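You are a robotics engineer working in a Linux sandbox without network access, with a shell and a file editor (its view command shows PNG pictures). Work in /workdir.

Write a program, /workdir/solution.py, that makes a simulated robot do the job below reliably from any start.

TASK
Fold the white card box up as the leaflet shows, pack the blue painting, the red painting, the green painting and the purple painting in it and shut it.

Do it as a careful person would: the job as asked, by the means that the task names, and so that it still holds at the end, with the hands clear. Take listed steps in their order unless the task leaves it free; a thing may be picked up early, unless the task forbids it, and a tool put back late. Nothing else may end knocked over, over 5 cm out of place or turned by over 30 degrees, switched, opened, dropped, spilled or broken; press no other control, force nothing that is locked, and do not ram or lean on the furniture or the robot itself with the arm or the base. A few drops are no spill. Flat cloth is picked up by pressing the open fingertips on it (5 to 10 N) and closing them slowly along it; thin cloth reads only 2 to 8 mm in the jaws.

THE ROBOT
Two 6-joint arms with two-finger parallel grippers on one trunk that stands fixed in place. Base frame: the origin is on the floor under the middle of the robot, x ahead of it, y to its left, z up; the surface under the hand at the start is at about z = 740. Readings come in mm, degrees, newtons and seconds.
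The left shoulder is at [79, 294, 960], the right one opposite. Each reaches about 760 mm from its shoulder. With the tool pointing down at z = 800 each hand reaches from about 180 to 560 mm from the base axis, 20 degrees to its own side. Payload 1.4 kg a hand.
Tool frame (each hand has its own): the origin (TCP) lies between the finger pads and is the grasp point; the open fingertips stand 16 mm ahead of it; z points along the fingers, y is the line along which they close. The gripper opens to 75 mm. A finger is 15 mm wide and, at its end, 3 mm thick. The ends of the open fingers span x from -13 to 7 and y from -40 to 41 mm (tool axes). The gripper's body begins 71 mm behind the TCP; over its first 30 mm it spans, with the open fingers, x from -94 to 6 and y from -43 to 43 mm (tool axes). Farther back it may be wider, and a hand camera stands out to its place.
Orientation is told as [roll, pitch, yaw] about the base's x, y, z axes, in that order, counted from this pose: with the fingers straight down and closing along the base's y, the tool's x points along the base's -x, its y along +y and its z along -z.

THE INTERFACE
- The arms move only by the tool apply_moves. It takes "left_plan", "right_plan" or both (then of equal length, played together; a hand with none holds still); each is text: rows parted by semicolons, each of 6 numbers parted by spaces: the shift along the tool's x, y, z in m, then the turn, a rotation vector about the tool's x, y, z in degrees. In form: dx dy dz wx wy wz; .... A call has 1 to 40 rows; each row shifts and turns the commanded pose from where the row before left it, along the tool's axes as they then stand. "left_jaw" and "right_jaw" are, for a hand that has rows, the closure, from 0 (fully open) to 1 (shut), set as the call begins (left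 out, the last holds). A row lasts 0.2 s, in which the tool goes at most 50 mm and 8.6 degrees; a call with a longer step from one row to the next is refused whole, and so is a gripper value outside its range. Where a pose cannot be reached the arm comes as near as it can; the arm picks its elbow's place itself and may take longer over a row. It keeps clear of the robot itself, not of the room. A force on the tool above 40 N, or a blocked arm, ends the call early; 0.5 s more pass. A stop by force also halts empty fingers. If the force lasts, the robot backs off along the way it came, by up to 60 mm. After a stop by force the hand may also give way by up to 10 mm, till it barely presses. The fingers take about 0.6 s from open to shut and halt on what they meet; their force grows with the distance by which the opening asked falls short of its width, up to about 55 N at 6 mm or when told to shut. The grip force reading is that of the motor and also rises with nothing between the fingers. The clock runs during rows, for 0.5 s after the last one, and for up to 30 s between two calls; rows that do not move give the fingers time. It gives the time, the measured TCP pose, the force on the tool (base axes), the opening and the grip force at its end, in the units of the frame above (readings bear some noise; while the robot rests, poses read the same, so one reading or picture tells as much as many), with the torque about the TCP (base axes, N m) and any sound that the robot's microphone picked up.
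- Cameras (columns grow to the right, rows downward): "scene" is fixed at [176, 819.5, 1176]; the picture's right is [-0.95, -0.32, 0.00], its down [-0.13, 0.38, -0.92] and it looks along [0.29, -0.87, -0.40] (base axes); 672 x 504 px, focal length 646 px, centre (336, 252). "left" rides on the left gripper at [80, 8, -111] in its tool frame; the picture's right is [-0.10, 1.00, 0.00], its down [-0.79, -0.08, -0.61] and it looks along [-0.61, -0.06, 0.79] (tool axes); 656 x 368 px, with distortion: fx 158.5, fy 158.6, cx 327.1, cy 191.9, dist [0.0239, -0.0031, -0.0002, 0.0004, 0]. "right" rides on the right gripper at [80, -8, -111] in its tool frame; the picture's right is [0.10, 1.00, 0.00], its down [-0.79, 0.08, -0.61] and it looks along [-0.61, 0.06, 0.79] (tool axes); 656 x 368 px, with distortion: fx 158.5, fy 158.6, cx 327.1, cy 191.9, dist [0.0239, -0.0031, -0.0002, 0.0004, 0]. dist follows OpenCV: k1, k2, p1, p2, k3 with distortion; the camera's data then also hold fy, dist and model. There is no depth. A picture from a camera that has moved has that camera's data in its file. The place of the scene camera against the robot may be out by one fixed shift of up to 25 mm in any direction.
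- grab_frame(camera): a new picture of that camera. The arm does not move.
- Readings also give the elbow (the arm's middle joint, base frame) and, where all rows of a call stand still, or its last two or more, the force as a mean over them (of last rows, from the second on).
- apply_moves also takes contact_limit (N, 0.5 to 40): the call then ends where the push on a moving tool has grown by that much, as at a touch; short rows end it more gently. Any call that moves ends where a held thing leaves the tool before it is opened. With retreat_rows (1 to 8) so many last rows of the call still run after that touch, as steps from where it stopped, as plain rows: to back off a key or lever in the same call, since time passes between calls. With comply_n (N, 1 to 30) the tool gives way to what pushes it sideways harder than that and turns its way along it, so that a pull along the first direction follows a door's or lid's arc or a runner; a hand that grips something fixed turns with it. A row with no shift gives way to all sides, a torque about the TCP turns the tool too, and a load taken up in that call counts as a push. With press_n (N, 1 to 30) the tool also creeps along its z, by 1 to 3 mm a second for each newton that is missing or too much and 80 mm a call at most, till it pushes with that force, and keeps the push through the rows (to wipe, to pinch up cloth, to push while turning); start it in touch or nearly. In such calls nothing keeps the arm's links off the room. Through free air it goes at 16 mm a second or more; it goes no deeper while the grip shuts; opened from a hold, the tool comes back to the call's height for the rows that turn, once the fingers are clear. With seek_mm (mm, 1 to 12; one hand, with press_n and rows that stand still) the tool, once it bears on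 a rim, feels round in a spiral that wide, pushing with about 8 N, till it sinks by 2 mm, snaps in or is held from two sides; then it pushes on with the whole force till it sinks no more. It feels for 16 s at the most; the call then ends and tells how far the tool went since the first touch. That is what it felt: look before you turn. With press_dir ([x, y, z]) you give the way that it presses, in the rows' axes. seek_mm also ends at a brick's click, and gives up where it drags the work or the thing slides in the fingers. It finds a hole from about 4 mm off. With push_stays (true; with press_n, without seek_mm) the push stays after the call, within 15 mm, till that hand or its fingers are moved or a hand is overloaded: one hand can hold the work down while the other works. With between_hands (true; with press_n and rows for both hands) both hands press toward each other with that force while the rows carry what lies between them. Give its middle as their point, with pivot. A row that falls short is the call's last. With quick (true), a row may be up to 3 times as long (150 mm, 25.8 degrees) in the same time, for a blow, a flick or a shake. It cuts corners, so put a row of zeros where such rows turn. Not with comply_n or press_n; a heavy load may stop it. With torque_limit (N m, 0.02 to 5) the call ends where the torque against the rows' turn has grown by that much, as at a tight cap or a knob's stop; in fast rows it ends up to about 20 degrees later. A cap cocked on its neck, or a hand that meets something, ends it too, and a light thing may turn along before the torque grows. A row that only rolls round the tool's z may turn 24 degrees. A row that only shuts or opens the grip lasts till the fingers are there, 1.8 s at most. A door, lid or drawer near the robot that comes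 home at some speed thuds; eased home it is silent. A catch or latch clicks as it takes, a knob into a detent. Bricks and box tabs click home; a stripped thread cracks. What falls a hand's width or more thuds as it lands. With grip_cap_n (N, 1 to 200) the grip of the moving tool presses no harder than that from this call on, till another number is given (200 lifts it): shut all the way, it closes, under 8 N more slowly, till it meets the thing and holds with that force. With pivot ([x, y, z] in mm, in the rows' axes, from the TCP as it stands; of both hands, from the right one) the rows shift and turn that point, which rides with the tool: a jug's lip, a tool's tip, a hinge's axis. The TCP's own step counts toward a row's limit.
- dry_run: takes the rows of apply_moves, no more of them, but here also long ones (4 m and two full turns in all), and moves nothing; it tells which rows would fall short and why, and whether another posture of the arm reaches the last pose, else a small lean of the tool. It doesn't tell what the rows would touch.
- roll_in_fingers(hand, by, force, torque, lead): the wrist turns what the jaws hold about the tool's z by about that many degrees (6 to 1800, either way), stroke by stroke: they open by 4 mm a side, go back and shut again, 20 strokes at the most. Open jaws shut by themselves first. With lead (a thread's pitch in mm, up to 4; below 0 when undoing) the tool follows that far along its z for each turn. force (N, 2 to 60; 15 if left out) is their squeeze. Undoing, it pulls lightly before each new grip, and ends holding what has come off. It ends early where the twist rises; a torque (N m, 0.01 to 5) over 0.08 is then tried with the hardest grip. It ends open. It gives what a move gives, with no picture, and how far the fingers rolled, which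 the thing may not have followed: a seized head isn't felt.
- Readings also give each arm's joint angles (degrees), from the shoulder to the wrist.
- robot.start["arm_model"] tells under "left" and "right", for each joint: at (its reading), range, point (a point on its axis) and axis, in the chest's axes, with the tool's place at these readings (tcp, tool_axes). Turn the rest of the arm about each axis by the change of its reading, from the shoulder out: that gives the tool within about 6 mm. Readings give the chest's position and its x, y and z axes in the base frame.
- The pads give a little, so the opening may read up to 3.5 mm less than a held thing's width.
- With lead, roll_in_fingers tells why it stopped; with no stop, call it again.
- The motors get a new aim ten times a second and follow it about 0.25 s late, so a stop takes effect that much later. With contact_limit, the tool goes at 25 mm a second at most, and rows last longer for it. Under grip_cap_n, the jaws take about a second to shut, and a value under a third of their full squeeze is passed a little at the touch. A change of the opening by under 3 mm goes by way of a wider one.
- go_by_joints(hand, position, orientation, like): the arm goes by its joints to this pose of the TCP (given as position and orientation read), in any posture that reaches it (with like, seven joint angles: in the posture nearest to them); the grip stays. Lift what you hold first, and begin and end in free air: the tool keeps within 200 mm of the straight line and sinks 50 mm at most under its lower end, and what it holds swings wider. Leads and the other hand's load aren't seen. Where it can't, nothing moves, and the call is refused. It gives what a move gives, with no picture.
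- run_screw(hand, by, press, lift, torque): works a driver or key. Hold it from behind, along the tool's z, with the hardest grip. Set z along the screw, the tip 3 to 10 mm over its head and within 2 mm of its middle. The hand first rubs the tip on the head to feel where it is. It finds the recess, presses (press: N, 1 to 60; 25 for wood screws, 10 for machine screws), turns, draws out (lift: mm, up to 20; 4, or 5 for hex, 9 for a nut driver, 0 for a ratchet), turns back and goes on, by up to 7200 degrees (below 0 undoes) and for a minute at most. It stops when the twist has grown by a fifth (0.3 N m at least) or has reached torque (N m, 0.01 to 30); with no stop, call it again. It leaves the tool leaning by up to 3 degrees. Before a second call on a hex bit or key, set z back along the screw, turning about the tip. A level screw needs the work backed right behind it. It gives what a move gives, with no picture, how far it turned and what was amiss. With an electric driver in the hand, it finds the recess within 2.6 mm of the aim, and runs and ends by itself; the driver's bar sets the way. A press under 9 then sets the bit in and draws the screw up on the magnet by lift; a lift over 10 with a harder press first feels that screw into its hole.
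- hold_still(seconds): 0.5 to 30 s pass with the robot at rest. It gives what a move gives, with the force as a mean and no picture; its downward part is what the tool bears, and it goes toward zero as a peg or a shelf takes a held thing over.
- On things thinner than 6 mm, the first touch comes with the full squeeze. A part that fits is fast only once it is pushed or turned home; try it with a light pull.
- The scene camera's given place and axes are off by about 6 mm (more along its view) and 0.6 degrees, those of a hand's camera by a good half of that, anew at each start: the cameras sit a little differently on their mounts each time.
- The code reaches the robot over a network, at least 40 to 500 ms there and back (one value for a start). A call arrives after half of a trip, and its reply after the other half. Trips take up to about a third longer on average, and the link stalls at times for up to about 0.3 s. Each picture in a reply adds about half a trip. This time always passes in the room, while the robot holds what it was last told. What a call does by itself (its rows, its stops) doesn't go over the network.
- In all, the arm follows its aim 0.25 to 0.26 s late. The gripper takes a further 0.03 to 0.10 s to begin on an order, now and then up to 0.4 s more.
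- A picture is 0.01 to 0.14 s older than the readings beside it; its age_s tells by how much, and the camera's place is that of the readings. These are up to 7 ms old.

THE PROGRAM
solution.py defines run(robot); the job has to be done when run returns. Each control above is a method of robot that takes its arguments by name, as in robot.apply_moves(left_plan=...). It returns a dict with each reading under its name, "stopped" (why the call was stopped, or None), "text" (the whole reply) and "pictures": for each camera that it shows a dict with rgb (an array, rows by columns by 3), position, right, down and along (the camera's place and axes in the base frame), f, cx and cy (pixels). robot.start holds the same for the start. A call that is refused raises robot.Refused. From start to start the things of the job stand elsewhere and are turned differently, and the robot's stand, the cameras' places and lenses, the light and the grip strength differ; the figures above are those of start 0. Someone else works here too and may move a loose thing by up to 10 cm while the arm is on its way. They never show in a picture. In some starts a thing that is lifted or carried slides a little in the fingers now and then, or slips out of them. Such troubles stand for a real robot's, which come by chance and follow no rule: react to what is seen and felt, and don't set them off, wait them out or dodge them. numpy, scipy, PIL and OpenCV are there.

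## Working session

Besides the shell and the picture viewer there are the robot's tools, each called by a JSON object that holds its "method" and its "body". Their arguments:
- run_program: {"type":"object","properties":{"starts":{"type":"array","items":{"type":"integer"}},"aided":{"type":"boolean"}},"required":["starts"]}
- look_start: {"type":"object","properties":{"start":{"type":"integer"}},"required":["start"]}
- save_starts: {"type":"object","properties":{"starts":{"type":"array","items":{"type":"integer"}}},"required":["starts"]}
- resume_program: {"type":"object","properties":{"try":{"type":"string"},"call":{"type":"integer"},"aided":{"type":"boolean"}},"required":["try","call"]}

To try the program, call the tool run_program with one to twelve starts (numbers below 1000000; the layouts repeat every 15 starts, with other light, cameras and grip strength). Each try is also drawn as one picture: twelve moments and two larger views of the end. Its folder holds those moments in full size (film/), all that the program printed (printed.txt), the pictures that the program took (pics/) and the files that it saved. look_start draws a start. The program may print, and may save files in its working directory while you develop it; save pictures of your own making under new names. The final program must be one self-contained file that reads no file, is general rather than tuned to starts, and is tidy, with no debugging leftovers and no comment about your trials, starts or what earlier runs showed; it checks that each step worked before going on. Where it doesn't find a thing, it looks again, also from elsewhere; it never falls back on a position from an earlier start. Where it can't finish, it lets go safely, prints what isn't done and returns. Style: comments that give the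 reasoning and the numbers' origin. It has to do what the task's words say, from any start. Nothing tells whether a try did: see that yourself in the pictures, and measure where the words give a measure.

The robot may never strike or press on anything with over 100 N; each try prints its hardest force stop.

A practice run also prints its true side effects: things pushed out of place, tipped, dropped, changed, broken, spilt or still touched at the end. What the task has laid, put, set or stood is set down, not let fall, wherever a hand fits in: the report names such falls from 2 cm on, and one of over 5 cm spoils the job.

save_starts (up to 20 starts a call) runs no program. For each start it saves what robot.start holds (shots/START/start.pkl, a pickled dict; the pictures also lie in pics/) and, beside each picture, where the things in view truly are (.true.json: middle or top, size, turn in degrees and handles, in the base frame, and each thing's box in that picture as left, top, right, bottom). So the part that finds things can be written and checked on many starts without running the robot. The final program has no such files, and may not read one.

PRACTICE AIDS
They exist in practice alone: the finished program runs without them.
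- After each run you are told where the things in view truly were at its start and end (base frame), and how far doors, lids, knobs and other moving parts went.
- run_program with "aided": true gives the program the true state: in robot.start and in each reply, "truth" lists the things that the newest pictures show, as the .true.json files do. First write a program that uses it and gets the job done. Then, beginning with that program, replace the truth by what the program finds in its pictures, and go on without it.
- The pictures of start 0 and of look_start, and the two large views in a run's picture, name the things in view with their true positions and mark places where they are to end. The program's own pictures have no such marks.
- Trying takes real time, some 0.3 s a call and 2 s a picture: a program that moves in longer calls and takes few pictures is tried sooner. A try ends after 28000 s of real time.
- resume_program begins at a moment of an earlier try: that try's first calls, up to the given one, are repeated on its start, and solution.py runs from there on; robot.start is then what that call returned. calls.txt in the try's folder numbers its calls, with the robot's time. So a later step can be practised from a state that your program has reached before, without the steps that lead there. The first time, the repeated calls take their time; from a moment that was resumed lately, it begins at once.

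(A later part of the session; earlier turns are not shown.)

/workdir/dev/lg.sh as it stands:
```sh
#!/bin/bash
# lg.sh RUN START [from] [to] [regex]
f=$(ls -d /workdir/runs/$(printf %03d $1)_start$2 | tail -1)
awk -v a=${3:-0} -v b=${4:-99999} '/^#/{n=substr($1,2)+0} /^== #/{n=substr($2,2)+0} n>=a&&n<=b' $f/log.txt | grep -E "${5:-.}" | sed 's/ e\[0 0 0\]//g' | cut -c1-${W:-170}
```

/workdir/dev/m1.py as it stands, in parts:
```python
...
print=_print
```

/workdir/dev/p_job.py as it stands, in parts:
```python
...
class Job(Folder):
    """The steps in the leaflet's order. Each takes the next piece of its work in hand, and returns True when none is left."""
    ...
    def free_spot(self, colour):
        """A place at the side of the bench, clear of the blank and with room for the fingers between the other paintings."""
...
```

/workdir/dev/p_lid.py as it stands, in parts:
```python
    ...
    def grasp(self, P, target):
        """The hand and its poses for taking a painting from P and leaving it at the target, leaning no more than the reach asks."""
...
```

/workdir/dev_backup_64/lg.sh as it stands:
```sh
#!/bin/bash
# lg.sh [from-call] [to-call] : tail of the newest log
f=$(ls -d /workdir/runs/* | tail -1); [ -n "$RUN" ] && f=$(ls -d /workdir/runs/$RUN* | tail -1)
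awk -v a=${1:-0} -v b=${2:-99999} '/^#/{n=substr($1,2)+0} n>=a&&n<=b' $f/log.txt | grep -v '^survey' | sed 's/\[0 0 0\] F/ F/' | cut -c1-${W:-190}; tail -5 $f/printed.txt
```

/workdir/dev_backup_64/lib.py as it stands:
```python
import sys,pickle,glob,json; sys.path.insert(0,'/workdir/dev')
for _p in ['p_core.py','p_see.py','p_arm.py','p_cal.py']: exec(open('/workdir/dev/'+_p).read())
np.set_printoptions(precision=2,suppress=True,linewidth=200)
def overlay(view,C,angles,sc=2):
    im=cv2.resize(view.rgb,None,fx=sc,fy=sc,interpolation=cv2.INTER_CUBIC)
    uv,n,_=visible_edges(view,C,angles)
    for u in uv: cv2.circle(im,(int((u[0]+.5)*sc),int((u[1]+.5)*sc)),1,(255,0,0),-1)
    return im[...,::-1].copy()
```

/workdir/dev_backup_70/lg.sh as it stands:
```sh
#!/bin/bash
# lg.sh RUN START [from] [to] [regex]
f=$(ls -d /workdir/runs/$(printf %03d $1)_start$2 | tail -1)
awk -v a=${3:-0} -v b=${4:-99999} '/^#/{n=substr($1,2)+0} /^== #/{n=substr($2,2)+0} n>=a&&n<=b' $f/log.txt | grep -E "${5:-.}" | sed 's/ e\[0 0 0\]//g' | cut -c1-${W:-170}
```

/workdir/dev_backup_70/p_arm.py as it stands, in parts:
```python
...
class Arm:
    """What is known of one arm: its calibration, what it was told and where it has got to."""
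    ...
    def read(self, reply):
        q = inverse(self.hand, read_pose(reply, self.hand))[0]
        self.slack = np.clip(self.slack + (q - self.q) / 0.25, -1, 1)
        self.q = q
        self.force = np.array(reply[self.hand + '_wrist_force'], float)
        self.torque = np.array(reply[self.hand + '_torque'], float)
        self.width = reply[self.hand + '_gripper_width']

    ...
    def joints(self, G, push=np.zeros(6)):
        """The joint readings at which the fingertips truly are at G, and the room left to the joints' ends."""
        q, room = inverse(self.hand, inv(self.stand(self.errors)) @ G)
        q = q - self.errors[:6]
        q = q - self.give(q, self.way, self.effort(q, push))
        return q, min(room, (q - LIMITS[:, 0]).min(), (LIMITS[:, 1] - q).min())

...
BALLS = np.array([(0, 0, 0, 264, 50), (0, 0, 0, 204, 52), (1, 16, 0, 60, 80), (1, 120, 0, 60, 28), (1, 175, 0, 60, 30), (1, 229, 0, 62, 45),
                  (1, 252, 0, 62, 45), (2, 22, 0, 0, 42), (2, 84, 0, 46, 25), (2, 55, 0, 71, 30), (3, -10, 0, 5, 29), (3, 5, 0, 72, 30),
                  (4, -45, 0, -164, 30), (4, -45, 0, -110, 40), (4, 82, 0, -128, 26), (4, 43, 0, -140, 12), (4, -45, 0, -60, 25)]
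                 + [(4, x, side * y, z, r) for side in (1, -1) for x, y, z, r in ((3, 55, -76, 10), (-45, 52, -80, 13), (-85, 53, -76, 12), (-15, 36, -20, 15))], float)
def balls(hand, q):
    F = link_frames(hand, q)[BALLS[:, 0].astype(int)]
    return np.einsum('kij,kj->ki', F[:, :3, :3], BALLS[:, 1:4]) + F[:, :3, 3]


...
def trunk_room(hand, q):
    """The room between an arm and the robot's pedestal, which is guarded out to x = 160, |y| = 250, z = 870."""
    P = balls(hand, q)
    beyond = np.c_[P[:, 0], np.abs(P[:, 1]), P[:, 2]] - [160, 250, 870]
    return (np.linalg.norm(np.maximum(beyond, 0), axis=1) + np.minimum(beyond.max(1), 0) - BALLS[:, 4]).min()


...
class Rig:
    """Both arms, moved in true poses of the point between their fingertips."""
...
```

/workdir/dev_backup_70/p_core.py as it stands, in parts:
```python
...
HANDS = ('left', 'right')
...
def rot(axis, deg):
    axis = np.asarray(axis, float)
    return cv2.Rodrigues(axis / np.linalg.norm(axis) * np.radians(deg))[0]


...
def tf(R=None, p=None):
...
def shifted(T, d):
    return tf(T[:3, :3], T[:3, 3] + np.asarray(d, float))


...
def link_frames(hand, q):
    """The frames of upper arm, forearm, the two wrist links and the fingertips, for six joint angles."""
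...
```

```bash
cd /workdir/dev; cat p_core.py; ls ../runs/071_start21 | head -20; sed -n '617,620p' ../runs/071_start21/calls.txt | cut -c1-400
```

```text
import collections
import functools
import itertools

import numpy as np
import cv2
from scipy.optimize import least_squares
from scipy.spatial import ConvexHull
from scipy.spatial.distance import cdist
from scipy.spatial.transform import Rotation as Ro

HANDS = ('left', 'right')
TABLE = 740.0
X, Y, Z = np.eye(3)


def rot(axis, deg):
    axis = np.asarray(axis, float)
    return cv2.Rodrigues(axis / np.linalg.norm(axis) * np.radians(deg))[0]


def rotvec(R):
    return np.degrees(Ro.from_matrix(R).as_rotvec())


def tf(R=None, p=None):
    T = np.eye(4)
    if R is not None:
        T[:3, :3] = R
    if p is not None:
        T[:3, 3] = p
    return T


def inv(T):
    return tf(T[:3, :3].T, -T[:3, :3].T @ T[:3, 3])


def ap(T, P):
    return np.asarray(P, float) @ T[:3, :3].T + T[:3, 3]


def about(axis, deg, point):
    R = rot(axis, deg)
    point = np.asarray(point, float)
    return tf(R, point - R @ point)


def shifted(T, d):
    return tf(T[:3, :3], T[:3, 3] + np.asarray(d, float))


def blend(A, B, t):
    w = Ro.from_matrix(A[:3, :3].T @ B[:3, :3]).as_rotvec()
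    return tf(A[:3, :3] @ cv2.Rodrigues(w * t)[0], A[:3, 3] * (1 - t) + B[:3, 3] * t)


def wrap(a):
    return (a + 180.0) % 360.0 - 180.0


DOWN = np.diag([-1.0, 1.0, -1.0])
SIGN = {'left': -1.0, 'right': 1.0}
HOME = np.array([[0.0, 0, 1], [0, 1, 0], [-1, 0, 0]])
LIMITS = np.array([[-148, 173], [-88, 118], [2, 175], [-88, 88], [2, 178], [-118, 118.0]])
UPPER, FORE, WRIST = 264.0, np.array([245.0, 60.0]), 74.0
TIP = 15.5
WRIST_TO_TIP = np.array([44.0, 0.0, 166.3 + TIP])


def arm_base(hand):
    return np.array([60.0, -300.0 * SIGN[hand], 960.0])


def link_frames(hand, q):
    """The frames of upper arm, forearm, the two wrist links and the fingertips, for six joint angles."""
    s = SIGN[hand]
    R1 = rot(Z, s * q[0])
    R2 = R1 @ rot(Y, q[1])
    R3 = R2 @ rot(Y, q[2] - 90)
    R4 = R3 @ rot(Y, q[3])
    R5 = R4 @ rot(Z, -s * (q[4] - 90))
    R = R5 @ rot(X, s * q[5]) @ HOME
    shoulder = arm_base(hand) + R1 @ [20, 0, 0]
    elbow = shoulder + R2 @ [0, 0, UPPER]
    fourth = elbow + R3 @ [FORE[0], 0, FORE[1]]
    wrist = fourth + R4 @ [WRIST, 0, 0]
    return np.array([tf(R2, shoulder), tf(R3, elbow), tf(R4, fourth), tf(R5, wrist), tf(R, wrist + R @ WRIST_TO_TIP)])


def forward(hand, q):
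    """The fingertips' pose, and each joint's point and axis."""
    s, F = SIGN[hand], link_frames(hand, q)
    across = F[0, :3, 1]
    return F[4], np.array([arm_base(hand), *F[[0, 1, 2, 3, 3], :3, 3]]), np.array([s * Z, across, across, across, -s * F[2, :3, 2], s * F[3, :3, 0]])


def inverse(hand, T):
    """Joint angles (elbow up) for a tool pose, and the least room (degrees) left to a joint's end."""
    s = SIGN[hand]
    w = T[:3, 3] - T[:3, :3] @ WRIST_TO_TIP - arm_base(hand)
    yaw = np.degrees(np.arctan2(w[1], w[0]))
    M = rot(Z, -yaw) @ T[:3, :3] @ HOME.T
    side = np.degrees(np.arcsin(np.clip(M[1, 0], -1, 1)))
    pitch = np.degrees(np.arctan2(-M[2, 0], M[0, 0]))
    if pitch < -90:
        pitch += 360
    roll = np.degrees(np.arctan2(-M[1, 2], M[1, 1]))
    r = np.hypot(w[0], w[1]) - 20 - WRIST * np.cos(np.radians(pitch))
    h = w[2] + WRIST * np.sin(np.radians(pitch))
    d, fore = np.hypot(r, h), np.hypot(*FORE)
    bend = np.degrees(np.arccos(np.clip((d * d - UPPER ** 2 - fore ** 2) / (2 * UPPER * fore), -1, 1)))
    lean = np.degrees(np.arctan2(r, h) - np.arctan2(fore * np.sin(np.radians(bend)), UPPER + fore * np.cos(np.radians(bend))))
    elbow = bend + np.degrees(np.arctan2(FORE[1], FORE[0]))
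    q = np.array([s * yaw, lean, elbow, pitch - lean - elbow + 90, 90 - s * side, s * roll])
    room = min((q - LIMITS[:, 0]).min(), (LIMITS[:, 1] - q).min(), bend - 15 - max(0, d - UPPER - fore))
    return q, room


def read_pose(reply, hand):
    R = Ro.from_euler('xyz', reply[hand + '_orientation'], degrees=True).as_matrix() @ DOWN
    return tf(R, reply[hand + '_position'] + TIP * R[:, 2])


def tool(p, yaw=0.0, pitch=0.0, roll=0.0):
    """pitch > 0: fingers point forward (away from the camera's side); roll > 0: fingers point to the left."""
    return tf(rot(Z, yaw) @ rot(Y, -pitch) @ rot(X, roll) @ DOWN, p)


def hand_parts(gap):
    """Points on the outline of each finger, of the gripper's body and of its camera."""
    fingers = [[(x, side * (gap / 2 + t * (3 + 0.3 * d)), -d) for d in (0, 8, 16, 24, 32, 40, 45, 50, 55, 70) for t in (0, 1)
                for x in np.linspace(max(-95, -6 - d - 2.3 * max(0, d - 40)), 6, 2 + d // 7)] for side in (-1, 1)]
    body = [(x, y, z) for x in range(-94, 7, 20) for y in (-50, 0, 50) for z in (-62, -87, -117, -150, -200)]
    camera = [(x, y, z) for x in (70, 105) for y in (-20, 20) for z in (-100, -135)]
    return [np.array(part, float) for part in (*fingers, body, camera)]
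calls.txt
film
film.png
log.txt
pics
printed.txt
snap_001.pkl
snap_002.pkl
snap_004.pkl
snap_005.pkl
snap_008.pkl
snap_010.pkl
snap_012.pkl
snap_014.pkl
snap_016.pkl
snap_018.pkl
snap_020.pkl
snap_023.pkl
snap_025.pkl
snap_027.pkl
617 1355.9 s apply_moves
618 1356.2 s grab_frame
619 1357.6 s apply_moves
620 1358.8 s apply_moves
```

```bash
cd /workdir/dev; cat m1.py | head -40; cat > /tmp/g.py <<'E'
import sys,pickle; sys.path.insert(0,'/workdir/dev')
src=''.join(open('/workdir/dev/%s.py'%f).read() for f in 'p_core p_see p_paint p_arm p_cal p_fold p_lid p_job'.split()); exec(src)
np.set_printoptions(precision=1,suppress=True,linewidth=200)
def load(run,call):
    d=pickle.load(open('/workdir/runs/%s/st/%d.pkl'%(run,call),'rb'))
    job=Job.__new__(Job); job.__dict__.update(d['job']); rig=job.rig=Rig.__new__(Rig); rig.arms={}
    for h in HANDS: rig.arms[h]=Arm.__new__(Arm); rig.arms[h].__dict__.update(d['arms'][h])
    return job
if __name__=='__main__':
  for run,call,col,tg in (('071_start21',616,'red',(33,3)),('071_start16',571,'red',(33,3)),('071_start26',66,'green',None)):
    job=load(run,call); P=job.paintings[col]
    T=job.B@tf(rot(Z,90),[tg[0],2,tg[1]]) if tg else job.free_spot(col)
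    h,G,end=job.grasp(P,T)
    for U in (G,end):
      for dz in (55,25,0):
        q,room=job.rig[h].joints(shifted(U,dz*Z)); F=link_frames(h,q)
        print(run,h,U[:3,3],U[:3,2]*10,'q',q,'room %.0f trunk %.0f'%(room,trunk_room(h,q)),'wrist',F[3,:3,3],'4th',F[2,:3,3])
E
python3 /tmp/g.py
```

```text
# m1.py: clearances of single skills at given places, on the mock robot
import os,sys
src=open('/workdir/dev/mock.py').read().split("if len(sys.argv)>2")[0]; sys.argv=['x','0']; exec(src)
def trial(place,angles,f):
    job=G['Job'](G['Spy'](M())); DEV['min']={}; job.B=flat_pose(*place); job.angles.update(angles); job.paintings={}
    for h in HANDS: job.rig[h].told=PARK[h]; job.rig[h].aim=job.rig[h].q=inverse(h,PARK[h])[0]
    try: f(job)
    except Trouble as e: return str(e)
    xmax=max(ap(T,r)[:,0].max() for T,r in zip(placed(flat_pose(*place),angles),RIMS))
    return 'xmax %.0f '%xmax+'; '.join('%s h%.0f t%.0f tr%.0f j%.0f r%.0f'%(k,*v) for k,v in DEV['min'].items())
print=_print
071_start21 right [ 308. -356.  746.] [ 5.   0.  -8.7] q [-16.6  -8.5 155.7   3.1  79.5 -13.5] room 19 trunk 78 wrist [ 252.6 -357.5  983.6] 4th [ 217.4 -347.  1047.8]
071_start21 right [ 308. -356.  746.] [ 5.   0.  -8.7] q [-16.6  -0.3 159.   -8.4  79.5 -13.5] room 16 trunk 78 wrist [ 251.9 -357.4  953.3] 4th [ 216.8 -346.9 1017.6]
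071_start21 right [ 308. -356.  746.] [ 5.   0.  -8.7] q [-16.6   8.  160.8 -18.5  79.5 -13.5] room 14 trunk 78 wrist [ 251.2 -357.2  928.2] 4th [ 216.2 -346.7  992.5]
071_start21 right [417.8 -35.8 749. ] [ 5.  -0.  -8.7] q [ 41.   31.2 104.   20.3 106.8  38.5] room 66 trunk 94 wrist [363.7 -35.8 987.1] 4th [ 340.5  -56.  1054.4]
071_start21 right [417.8 -35.8 749. ] [ 5.  -0.  -8.7] q [ 41.   34.8 106.1  14.6 106.8  38.6] room 69 trunk 94 wrist [363.4 -35.8 957. ] 4th [ 340.3  -56.  1024.4]
071_start21 right [417.8 -35.8 749. ] [ 5.  -0.  -8.7] q [ 41.1  38.2 107.3  10.  106.8  38.6] room 68 trunk 94 wrist [363.2 -35.9 931.9] 4th [340.1 -56.  999.3]
071_start16 right [ 330. -360.  746.] [ 5.   0.2 -8.7] q [-15.7  -2.4 150.9   3.   83.6 -17.8] room 23 trunk 98 wrist [ 275.  -360.4  981. ] 4th [ 241.1 -350.9 1046.1]
071_start16 right [ 330. -360.  746.] [ 5.   0.2 -8.7] q [-15.7   5.3 153.8  -7.5  83.6 -17.8] room 20 trunk 98 wrist [ 274.6 -360.2  950.2] 4th [ 240.7 -350.7 1015.4]
071_start16 right [ 330. -360.  746.] [ 5.   0.2 -8.7] q [-15.7  12.8 155.4 -16.6  83.7 -17.8] room 19 trunk 98 wrist [ 274.1 -360.   924.6] 4th [ 240.2 -350.5  989.7]
071_start16 right [417.1 -40.3 749. ] [ 5.  -0.  -8.7] q [ 41.8  30.6 105.   20.7 111.5  36.1] room 67 trunk 92 wrist [356.9 -34.1 986.7] 4th [ 334.7  -54.  1054.4]
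071_start16 right [417.1 -40.3 749. ] [ 5.  -0.  -8.7] q [ 41.9  34.4 107.   14.9 111.5  36.2] room 66 trunk 91 wrist [356.6 -33.7 956.3] 4th [ 334.5  -53.6 1024.1]
071_start16 right [417.1 -40.3 749. ] [ 5.  -0.  -8.7] q [ 42.   37.9 108.1  10.3 111.6  36.2] room 66 trunk 91 wrist [356.4 -33.4 931. ] 4th [334.3 -53.3 998.8]
071_start26 left [662.  242.  746.9] [ 6.  -2.2 -7.7] q [  1.5  58.2  62.4  23.   76.4 -13.7] room 35 trunk 171 wrist [589.7 286.2 966.5] 4th [ 545.7  287.4 1026. ]
071_start26 left [662.  242.  746.9] [ 6.  -2.2 -7.7] q [  1.5  61.   64.1  18.4  76.4 -13.7] room 36 trunk 166 wrist [589.6 286.1 936.3] 4th [545.7 287.3 995.8]
071_start26 left [662.  242.  746.9] [ 6.  -2.2 -7.7] q [  1.5  63.8  64.8  15.   76.4 -13.7] room 37 trunk 160 wrist [589.6 286.1 911.2] 4th [545.7 287.3 970.7]
071_start26 left [330.  360.  746.9] [ 6.4  0.  -7.7] q [-19.3  -3.9 158.9 -10.7  76.2 -14.7] room 15 trunk 90 wrist [251.8 367.3 966.8] 4th [ 211.   353.  1026.8]
071_start26 left [330.  360.  746.9] [ 6.4  0.  -7.7] q [-19.4   6.2 161.4 -23.3  76.2 -14.7] room 13 trunk 90 wrist [251.3 367.3 935.9] 4th [210.6 353.  996. ]
071_start26 left [330.  360.  746.9] [ 6.4  0.  -7.7] q [-19.4  16.  162.5 -34.1  76.2 -14.8] room 12 trunk 90 wrist [250.6 367.2 910.2] 4th [210.  352.9 970.4]
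```

```bash
cd /workdir/dev; cat > /tmp/g2.py <<'E'
exec(open('/tmp/g.py').read().split("if __name__")[0])
for h,q in (('right',[-16.6,-8.5,155.7,3.1,79.5,-13.5]),('right',[-15.7,5.3,153.8,-7.5,83.6,-17.8]),('left',[-19.4,6.2,161.4,-23.3,76.2,-14.7])):
    q=np.array(q); P=balls(h,q); print(h); print(np.c_[BALLS[:,0],P,BALLS[:,4]][[2,3,10,11,12,13,14,15,16,17,19,21]])
E
python3 /tmp/g2.py; grep -l "meet the robot" ../runs/*/log.txt | tail -20; grep -n "dry_run" e2[0-9].py | head
```

```text
right
[[   1.    98.4 -311.5 1240.2   80. ]
 [   1.   152.4 -327.5 1152.7   28. ]
 [   3.   251.4 -359.   994.4   29. ]
 [   3.   315.  -375.1 1014.8   30. ]
 [   4.   262.5 -356.7  968.7   30. ]
 [   4.   290.5 -354.8  922.6   40. ]
 [   4.   172.6 -353.5  872.1   26. ]
 [   4.   199.7 -354.6  902.6   12. ]
 [   4.   316.5 -353.1  879.9   25. ]
 [   4.   266.9 -297.9  870.7   10. ]
 [   4.   342.1 -301.3  916.3   12. ]
 [   4.   267.4 -407.9  866.5   10. ]]
right
[[   1.   162.2 -328.7 1229.3   80. ]
 [   1.   197.9 -338.8 1132.2   28. ]
 [   3.   274.1 -361.3  961.4   29. ]
 [   3.   338.1 -377.6  980.2   30. ]
 [   4.   284.2 -360.6  935.2   30. ]
 [   4.   310.4 -361.8  888.    40. ]
 [   4.   190.8 -370.3  842.4   26. ]
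 [   4.   219.1 -367.3  871.8   12. ]
 [   4.   334.7 -362.8  844.3   25. ]
 [   4.   282.2 -311.   832.3   10. ]
 [   4.   359.1 -306.8  874.9   12. ]
 [   4.   287.8 -420.7  838.    10. ]]
left
[[   1.   164.3  336.7 1219.7   80. ]
 [   1.   185.3  344.1 1118.1   28. ]
 [   3.   249.1  369.1  946.8   29. ]
 [   3.   309.6  386.6  974.    30. ]
 [   4.   263.1  366.8  922.5   30. ]
 [   4.   296.2  364.8  880.    40. ]
 [   4.   184.9  363.3  816.2   26. ]
 [   4.   208.4  364.4  849.6   12. ]
 [   4.   326.9  362.9  840.5   25. ]
 [   4.   279.7  417.7  821.5   10. ]
 [   4.   349.2  417.2  875.6   12. ]
 [   4.   278.7  307.8  825.8   10. ]]
../runs/022_start13/log.txt
../runs/024_start13/log.txt
../runs/063_start13/log.txt
../runs/066_start9/log.txt
../runs/070_start11/log.txt
../runs/071_start16/log.txt
../runs/071_start21/log.txt
../runs/071_start26/log.txt
e22.py:19:        try: r=robot.dry_run(**{a+'_plan':txt([here[a],mid[a]]+[A]*n),b+'_plan':txt([here[b],mid[b]]+P)})
```

```bash
cd /workdir/dev; W=220 ./lg.sh 71 24 52 92 'PAINT|==|!!|red'; echo -----; W=250 ./lg.sh 71 19 822 856
```

```text
#55 PAINT blue 0.44 [330 361 740] 0 err [3. -2.] 0
== #55 t104 cpu14 shift_painting:red
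#57 PAINT red 0.68 [354 -301 740] 96 err [4. -5.] 0
#61 shift_painti r[295 59 28] e[0 0 -2] F[0 0 -1] w46 red(350 -297 775 y-83 t0)
#62 shift_painti r[358 72 29] e[1 -1 -1] F[0 -2 -1] w46 red(325 -357 776 y1 t1)
#63 shift_painti r[358 73 2] e[1 0 -1] F[0 1 3] w46 red(325 -357 748 y1 t1)
#66 PAINT red 0.34 [327 -361 740] 0 err [2. -4.] -1
!! Trying again, as the red painting is not where it was.
== #66 t126 cpu14 recover
#73 PAINT green 0.67 [452 218 740] -2 err [1. 0.] -2
#73 PAINT green 0.71 [458 213 740] -6 err [7. -5.] -6
#73 PAINT red 0.41 [327 -361 740] 2 err [2. -4.] 1
#73 PAINT purple 0.48 [568 -328 740] 28 err [-11. 19.] -10
#73 PAINT purple 0.66 [585 -352 740] 34 err [6. -5.] -4
#73 PAINT blue 0.49 [330 362 740] 0 err [3. -1.] 0
#75 PAINT red 0.41 [327 -361 740] 2 err [2. -4.] 1
#78 PAINT red 0.31 [326 -360 740] 0 err [1. -3.] -1
#84 PAINT red 0.38 [325 -356 740] 0 err [0. 1.] -1
#90 PAINT red 0.44 [325 -360 740] 0 err [0. -3.] -1
!! Trying again, as the red painting is not to be seen.
== #90 t154 cpu16 recover
-----
#822 LOOK 215 0.56 d1.1 1.0s move 4.4 err [-6.3 0.9] -0.3
#823 carry:400,-4 l[-10 90 202] e[-1 -2 1] F[-3 2 0] w74 r[-32 -103 198] e[2 0 -3] F[1 1 0] w75 
#825 LOOK 363 0.64 d1.0 1.2s move 5.1 err [-3.7 -0.6] 0.3
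== #825 t1630 cpu138 shut
#826 shut l[-4 285 86] e[-3 0 -2] F[1 1 2] w54 r[0 -97 80] e[0 1 0] F[-1 -1 1] w0 
#828 LOOK 196 0.65 d0.8 1.1s move 2.0 err [-3.7 0.3] 0.7
#829 shut l[-1 164 45] e[-2 0 0] F[2 0 -1] w54 r[-1 -78 23] e[0 -1 1] F[0 0 0] w0 
#830 shut l[-2 122 63] e[-3 0 1] F[1 0 0] w54 r[-2 -72 23] e[-2 2 1] F[0 -2 0] w0 back=52 lid=30
#831 shut l[2 84 73] e[2 -2 4] F[0 1 -1] w54 r[-2 -71 23] e[-2 2 1] F[-1 -1 0] w0 back=72 lid=38
#832 shut l[1 50 64] e[1 -3 4] F[-1 3 2] w54 r[-2 -71 23] e[-2 2 1] F[-2 -3 1] w0 back=91 lid=43
#833 shut l[1 49 63] e[0 -1 11] F[-2 5 8] w54 r[-2 -71 23] e[-1 2 1] F[0 -2 0] w0 lid=44
#834 shut l[1 48 62] e[1 1 22] F[-2 5 12] w54 r[-2 -71 23] e[-1 2 1] F[0 -2 0] w0 heelR=90 lid=46
!! Trying again, as the lid does not come down.
== #834 t1653 cpu139 recover
#835 recover l[3 49 63] e[3 2 2] F[1 1 -2] w68 r[-3 -76 20] e[-1 -6 -3] F[-1 0 0] w14 box(413 -43 741 y-2 t0)
#836 recover l[2 49 76] e[2 1 2] F[1 0 0] w68 r[-2 -77 28] e[1 -6 -6] F[-1 0 -2] w14 back=88 lid=43
#837 recover l[3 81 108] e[1 0 1] F[2 0 -2] w68 r[-2 -123 81] e[0 -2 -3] F[-1 0 -1] w14 back=70 lid=37 box(413 -46 741 y-2 t0)
#839 LOOK 123 0.28 d1.0 2.4s move 271.8 err [-30.2 18.2] -91.1 back?=62(70) lid?=118(37)
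#840 recover l[-10 136 197] e[-1 1 -1] F[1 -1 1] w75 r[-29 -62 194] e[0 -2 -4] F[1 1 2] w75 back=48 lid=28
#842 LOOK 287 0.59 d1.1 2.1s move 8.1 err [-5.4 1.1] -0.2 back=46(48) lid=31(28)
== #844 t1666 cpu144 shut
#845 shut l[1 285 87] e[1 -1 0] F[1 0 1] w55 r[0 -98 80] e[0 1 1] F[0 0 1] w0 
#847 LOOK 233 0.65 d0.8 1.0s move 2.1 err [-4. 1.3] 0.1
#848 shut l[-1 144 59] e[-1 0 -1] F[2 1 0] w55 r[-3 -76 22] e[-2 0 0] F[-2 0 1] w0 
#849 shut l[-2 104 68] e[-1 -1 0] F[2 0 -1] w55 r[-5 -72 21] e[-3 1 -1] F[0 -1 1] w0 back=63 lid=31
#850 shut l[0 74 70] e[1 -2 2] F[0 1 0] w55 r[-4 -71 21] e[-2 2 -1] F[-2 -1 1] w0 back=79 lid=36
#851 shut l[0 51 63] e[1 -2 4] F[-2 3 4] w55 r[-4 -70 21] e[-2 2 -1] F[-1 -2 1] w0 back=91 lid=43
#852 shut l[0 50 62] e[1 -1 11] F[-2 6 7] w55 r[-4 -70 21] e[-2 2 -1] F[-1 -3 -1] w0 lid=45
#853 shut l[0 49 61] e[1 1 21] F[-2 6 12] w55 r[-4 -70 21] e[-2 2 -1] F[-1 -2 1] w0 lid=46
!! Trying again, as the lid does not come down.
== #853 t1690 cpu146 recover
#854 recover l[1 50 61] e[3 2 0] F[-1 1 -1] w69 r[-5 -73 20] e[0 -4 -2] F[-2 -1 0] w14 lid=49 box(415 -42 741 y-3 t0) green(377 -41 767 y-92 t0)
#855 recover l[2 51 74] e[2 2 1] F[0 0 -2] w69 r[-6 -74 29] e[-2 -3 -4] F[0 -1 -2] w14 back=89 lid=43
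#856 recover l[2 82 107] e[2 0 1] F[0 0 0] w69 r[-3 -122 80] e[0 -2 -2] F[0 0 -1] w14 back=71 lid=37 box(414 -46 741 y-3 t0)
```

```bash
cd /workdir/dev; cat > /tmp/ang.py <<'E'
import sys,pickle,glob
for spec in sys.argv[1:]:
    run,start,call=spec.split(':')
    d=pickle.load(open(glob.glob('/workdir/runs/%03d_start%s/snap_%03d.pkl'%(int(run),start,int(call)))[-1],'rb'))
    print(spec,{k:round(v,1) for k,v in d['ang'].items()}); print('  est',{k:round(float(v)) for k,v in d['est'].items()})
    print('  ',{k.split()[0]:([round(x) for x in t['centre']],round(t['yaw'])) for k,t in d['truth'].items() if 'painting' in k or k=='white card box'})
E
grep -n "shut" ../runs/071_start18/log.txt | head -22 | cut -c1-200; grep "shut" ../runs/071_start27/log.txt | head -9 | cut -c1-200; python3 /tmp/ang.py 71:19:828 71:19:842
```

```text
720:== #727 t1365 cpu126 shut
721:#728 shut l[4 284 93] e[4 -2 5] F[1 1 1] w55 r[-1 -99 78] e[-1 -1 -2] F[1 1 0] w0 
723:#731 shut l[1 170 41] e[1 0 1] F[1 0 -2] w55 r[1 -77 21] e[-1 0 -1] F[-1 0 1] w0 
724:#732 shut l[0 131 60] e[0 0 -1] F[1 1 -1] w55 r[1 -71 22] e[-1 2 0] F[0 -1 0] w0 back=55 lid=15
725:#733 shut l[1 95 69] e[0 -1 -2] F[0 1 0] w55 r[0 -71 21] e[-1 2 -1] F[0 -2 0] w0 back=76 lid=19
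726:#734 shut l[2 60 61] e[1 2 -3] F[-1 3 1] w55 r[0 -71 21] e[-2 2 -1] F[0 -2 0] w0 back=91 lid=39
727:#735 shut l[2 51 52] e[1 1 1] F[-2 3 4] w55 r[0 -71 21] e[-2 2 -1] F[0 -2 0] w0 lid=55
728:#736 shut l[3 50 38] e[1 2 -3] F[0 2 3] w55 r[0 -71 22] e[-1 2 0] F[-1 -2 1] w0 lid=74
729:#737 shut l[3 50 33] e[2 1 1] F[-1 2 6] w55 r[1 -71 21] e[0 1 -1] F[0 -1 0] w0 lid=81 flap=47
730:#738 shut l[4 51 31] e[4 4 -1] F[0 -1 7] w55 r[-1 -80 20] e[-3 -1 -2] F[-1 1 0] w0 lid=85 flap=42
731:#739 shut r[2 -107 30] e[0 1 1] F[-1 0 -1] w0 flap=40
732:#740 shut r[0 -89 31] e[-1 -1 1] F[-2 0 0] w0 l[4 51 30] e[0 0 -1] F[-1 -2 6] w55 
733:#741 shut r[1 -86 30] e[-1 -2 0] F[-1 -3 0] w0 l[3 50 30] e[-2 -3 -1] F[-2 1 3] w55 flap=45
734:#742 shut r[1 -79 35] e[0 2 -3] F[-1 -2 -1] w0 l[3 51 33] e[0 1 0] F[1 1 3] w55 back=87 lid=84 flap=57
735:#743 shut r[1 -71 45] e[-1 3 -3] F[0 -2 -1] w0 l[3 53 35] e[-1 0 2] F[-1 2 3] w55 back=85 lid=79 heelR=89 flap=71
736:#744 shut r[1 -61 50] e[-1 4 -1] F[2 -2 0] w0 l[3 54 37] e[-1 0 2] F[0 1 1] w55 lid=76 flap=88
737:#745 shut r[1 -51 50] e[0 5 0] F[2 -2 -1] w0 l[4 54 38] e[-1 0 3] F[-1 1 3] w55 lid=75 flap=103
738:#746 shut r[1 -48 50] e[0 7 0] F[1 -2 -2] w0 l[3 54 38] e[-2 -1 3] F[-1 3 4] w55 flap=110
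739:#747 shut r[0 -50 48] e[0 6 -2] F[1 -2 -2] w0 l[4 53 38] e[-1 -1 4] F[-2 4 9] w55 back=87 lid=73 flap=107
740:#748 shut r[0 -54 47] e[-1 5 -3] F[2 -3 -3] w0 l[5 51 34] e[0 0 3] F[-1 4 10] w55 back=90 lid=78 heelR=90
741:#749 shut r[0 -56 46] e[-2 3 -4] F[2 -2 0] w0 l[5 51 33] e[0 0 2] F[-1 6 11] w55 lid=82 flap=103
742:#750 shut r[1 -118 79] e[-1 1 -1] F[2 1 0] w0 l[7 54 27] e[4 6 -3] F[-1 2 12] w55 top=80 back=88 lid=94 flap=85 box(396 -41 741 y-1 t0)
== #646 t1215 cpu80 shut
#647 shut l[0 286 88] e[0 1 0] F[0 1 1] w54 r[-1 -99 79] e[-1 -1 -2] F[-1 0 1] w0 
#650 shut l[3 169 43] e[0 -1 0] F[1 1 -1] w54 r[-1 -76 20] e[-2 -1 -2] F[-1 -1 0] w0 
#651 shut l[1 129 63] e[0 -1 1] F[2 0 0] w54 r[-5 -71 20] e[-5 1 -2] F[-1 -2 0] w0 back=54 lid=22
#652 shut l[0 94 72] e[-1 -1 1] F[0 2 -1] w54 r[-3 -70 20] e[-3 1 -2] F[0 -1 0] w0 back=74 lid=27
#653 shut l[2 59 63] e[0 1 -1] F[-1 3 1] w54 r[-4 -70 20] e[-4 2 -2] F[-1 -1 0] w0 back=91 heelL=90 lid=40
#654 shut l[1 52 56] e[0 1 5] F[-2 4 4] w55 r[-4 -70 20] e[-4 2 -2] F[-1 -2 1] w0 lid=50
#655 shut l[2 51 41] e[1 2 1] F[0 1 5] w55 r[-4 -70 20] e[-3 1 -2] F[-3 -1 0] w0 lid=68
#656 shut l[2 51 33] e[1 1 0] F[-1 2 6] w55 r[-2 -70 20] e[-1 0 -2] F[1 -1 -1] w0 lid=81 flap=40
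71:19:828 {'earL': 89.9, 'sideL': 88.5, 'inner': 98.6, 'top': 80.3, 'front': 89.4, 'back': 33.3, 'sideR': 88.3, 'earR': 89.9, 'heelL': 89.2, 'heelR': 89.2, 'wingL': 94.4, 'lid': 25.6, 'wingR': 97.3, 'flap': 51.9}
  est {'front': 89, 'top': 81, 'inner': 98, 'back': 31, 'lid': 29, 'flap': 50, 'sideR': 92, 'sideL': 91, 'earR': 90, 'earL': 90, 'heelR': 92, 'heelL': 88, 'wingR': 98, 'wingL': 93}
   {'white': ([411, -43, 741], -1), 'blue': ([373, -45, 751], -89), 'red': ([445, -46, 751], 89), 'green': ([372, -46, 767], -89), 'purple': ([445, -45, 767], 89)}
71:19:842 {'earL': 89.7, 'sideL': 88.5, 'inner': 98.8, 'top': 80.1, 'front': 89.4, 'back': 47.7, 'sideR': 88.3, 'earR': 89.9, 'heelL': 89.9, 'heelR': 89.6, 'wingL': 94.4, 'lid': 28.2, 'wingR': 97.3, 'flap': 51.8}
  est {'front': 89, 'top': 81, 'inner': 98, 'back': 31, 'lid': 29, 'flap': 50, 'sideR': 92, 'sideL': 91, 'earR': 90, 'earL': 90, 'heelR': 92, 'heelL': 88, 'wingR': 100, 'wingL': 94}
   {'white': ([413, -47, 741], -2), 'blue': ([375, -47, 751], -91), 'red': ([447, -50, 751], 88), 'green': ([374, -48, 767], -91), 'purple': ([447, -49, 767], 88)}
```

```bash
cd /workdir/dev; cat sheet.py | head -20; ls ../runs/071_start19/pics | tail -22; ls ../runs/071_start19/film
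```

```text
import sys,glob,cv2,numpy as np
# sheet.py run cols scale file-patterns...
run=glob.glob('/workdir/runs/%03d_*'%int(sys.argv[1]))[0]; cols=int(sys.argv[2]); sc=float(sys.argv[3])
fs=[]
for p in sys.argv[4:]: fs+=sorted(glob.glob(run+'/pics/'+p+'.png'))
ims=[]
for f in fs:
    im=cv2.imread(f); im=cv2.resize(im,None,fx=sc,fy=sc,interpolation=cv2.INTER_CUBIC if sc>1 else cv2.INTER_AREA); cv2.putText(im,f.split('/')[-1][:-4],(5,18),0,0.6,(0,255,255),2); ims.append(im)
H=max(i.shape[0] for i in ims);W=max(i.shape[1] for i in ims)
S=np.zeros((H*((len(ims)+cols-1)//cols),W*cols,3),np.uint8)
for k,im in enumerate(ims): S[k//cols*H:k//cols*H+im.shape[0],k%cols*W:k%cols*W+im.shape[1]]=im
cv2.imwrite('/tmp/a.png',S); print(len(fs),S.shape)
926_right.json
926_right.png
927_left.json
927_left.png
928_right.json
928_right.png
930_left.json
930_left.png
931_right.json
931_right.png
942_left.json
942_left.png
943_right.json
943_right.png
945_left.json
945_left.png
946_right.json
946_right.png
947_left.json
947_left.png
948_right.json
948_right.png
00_0s.png
01_60s.png
02_109s.png
03_178s.png
04_274s.png
05_423s.png
06_592s.png
07_779s.png
08_967s.png
09_1196s.png
10_1473s.png
11_1742s.png
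```

```bash
cd /workdir/dev; cat > /tmp/v.py <<'E'
import sys,pickle,glob,cv2,numpy as np
ims=[]
for spec in sys.argv[2:]:
    run,start,call=spec.split(':')
    d=pickle.load(open(glob.glob('/workdir/runs/%03d_start%s/snap_%03d.pkl'%(int(run),start,int(call)))[-1],'rb'))
    ims.append(cv2.imdecode(d['pic']['png'],1)[...,::-1])
c=int(sys.argv[1]); ims+= [ims[0]*0]*(-len(ims)%c)
cv2.imwrite('/tmp/a.png',np.vstack([np.hstack(ims[i:i+c]) for i in range(0,len(ims),c)]))
E
python3 /tmp/v.py 2 71:24:66 71:24:73 71:24:55 71:24:57; cat t_paint.py
```

```text
from lib import *
import re
rows=[]
def test(tag,view,truth):
    for c in HUES:
        q,P=find_painting(view,c)
        if P is None or q<0.15: continue
        t=truth.get(c+' painting')
        if t is None: rows.append((tag,c,q,P[:2,3],None,0)); continue
        rows.append((tag,c,q,P[:2,3],np.linalg.norm(P[:2,3]-t['centre'][:2]),np.linalg.norm(P[:3,3]-view.pose[:3,3])))
for D in sorted(glob.glob('/workdir/runs/066_*')):
    for f in sorted(glob.glob(D+'/snap_*.pkl'))[14:200:5][:22]:
        d=snap(f); test(D[-7:]+':%d'%d['n'],d['view'],d['truth'])
for s in range(15):
    st=pickle.load(open('/workdir/shots/%d/start.pkl'%s,'rb')); T={t['name']:t for f in glob.glob('/workdir/shots/%d/pics/*.true.json'%s) for t in json.load(open(f))['things']}
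    for h in HANDS: test('shot%d%s'%(s,h[0]),View(st['pictures'][h]),T)
good=[r for r in rows if r[4] is not None and r[4]<60]
print(len(good),'good; q pct',np.round(np.percentile([r[2] for r in good],[5,25,50,75,95])*100))
for r in rows:
    if r[4] is None or r[4]>=60: print('BAD %s %s q%.2f'%r[:3],r[3],r[4] and round(r[4]))
for lo,hi in ((.15,.3),(.3,.4),(.4,.5),(.5,.6),(.6,2)):
    e=[r[4] for r in good if lo<=r[2]<hi and not r[0].startswith('shot')]; print(lo,hi,len(e),np.percentile(e,[50,90,100]) if e else '')
```

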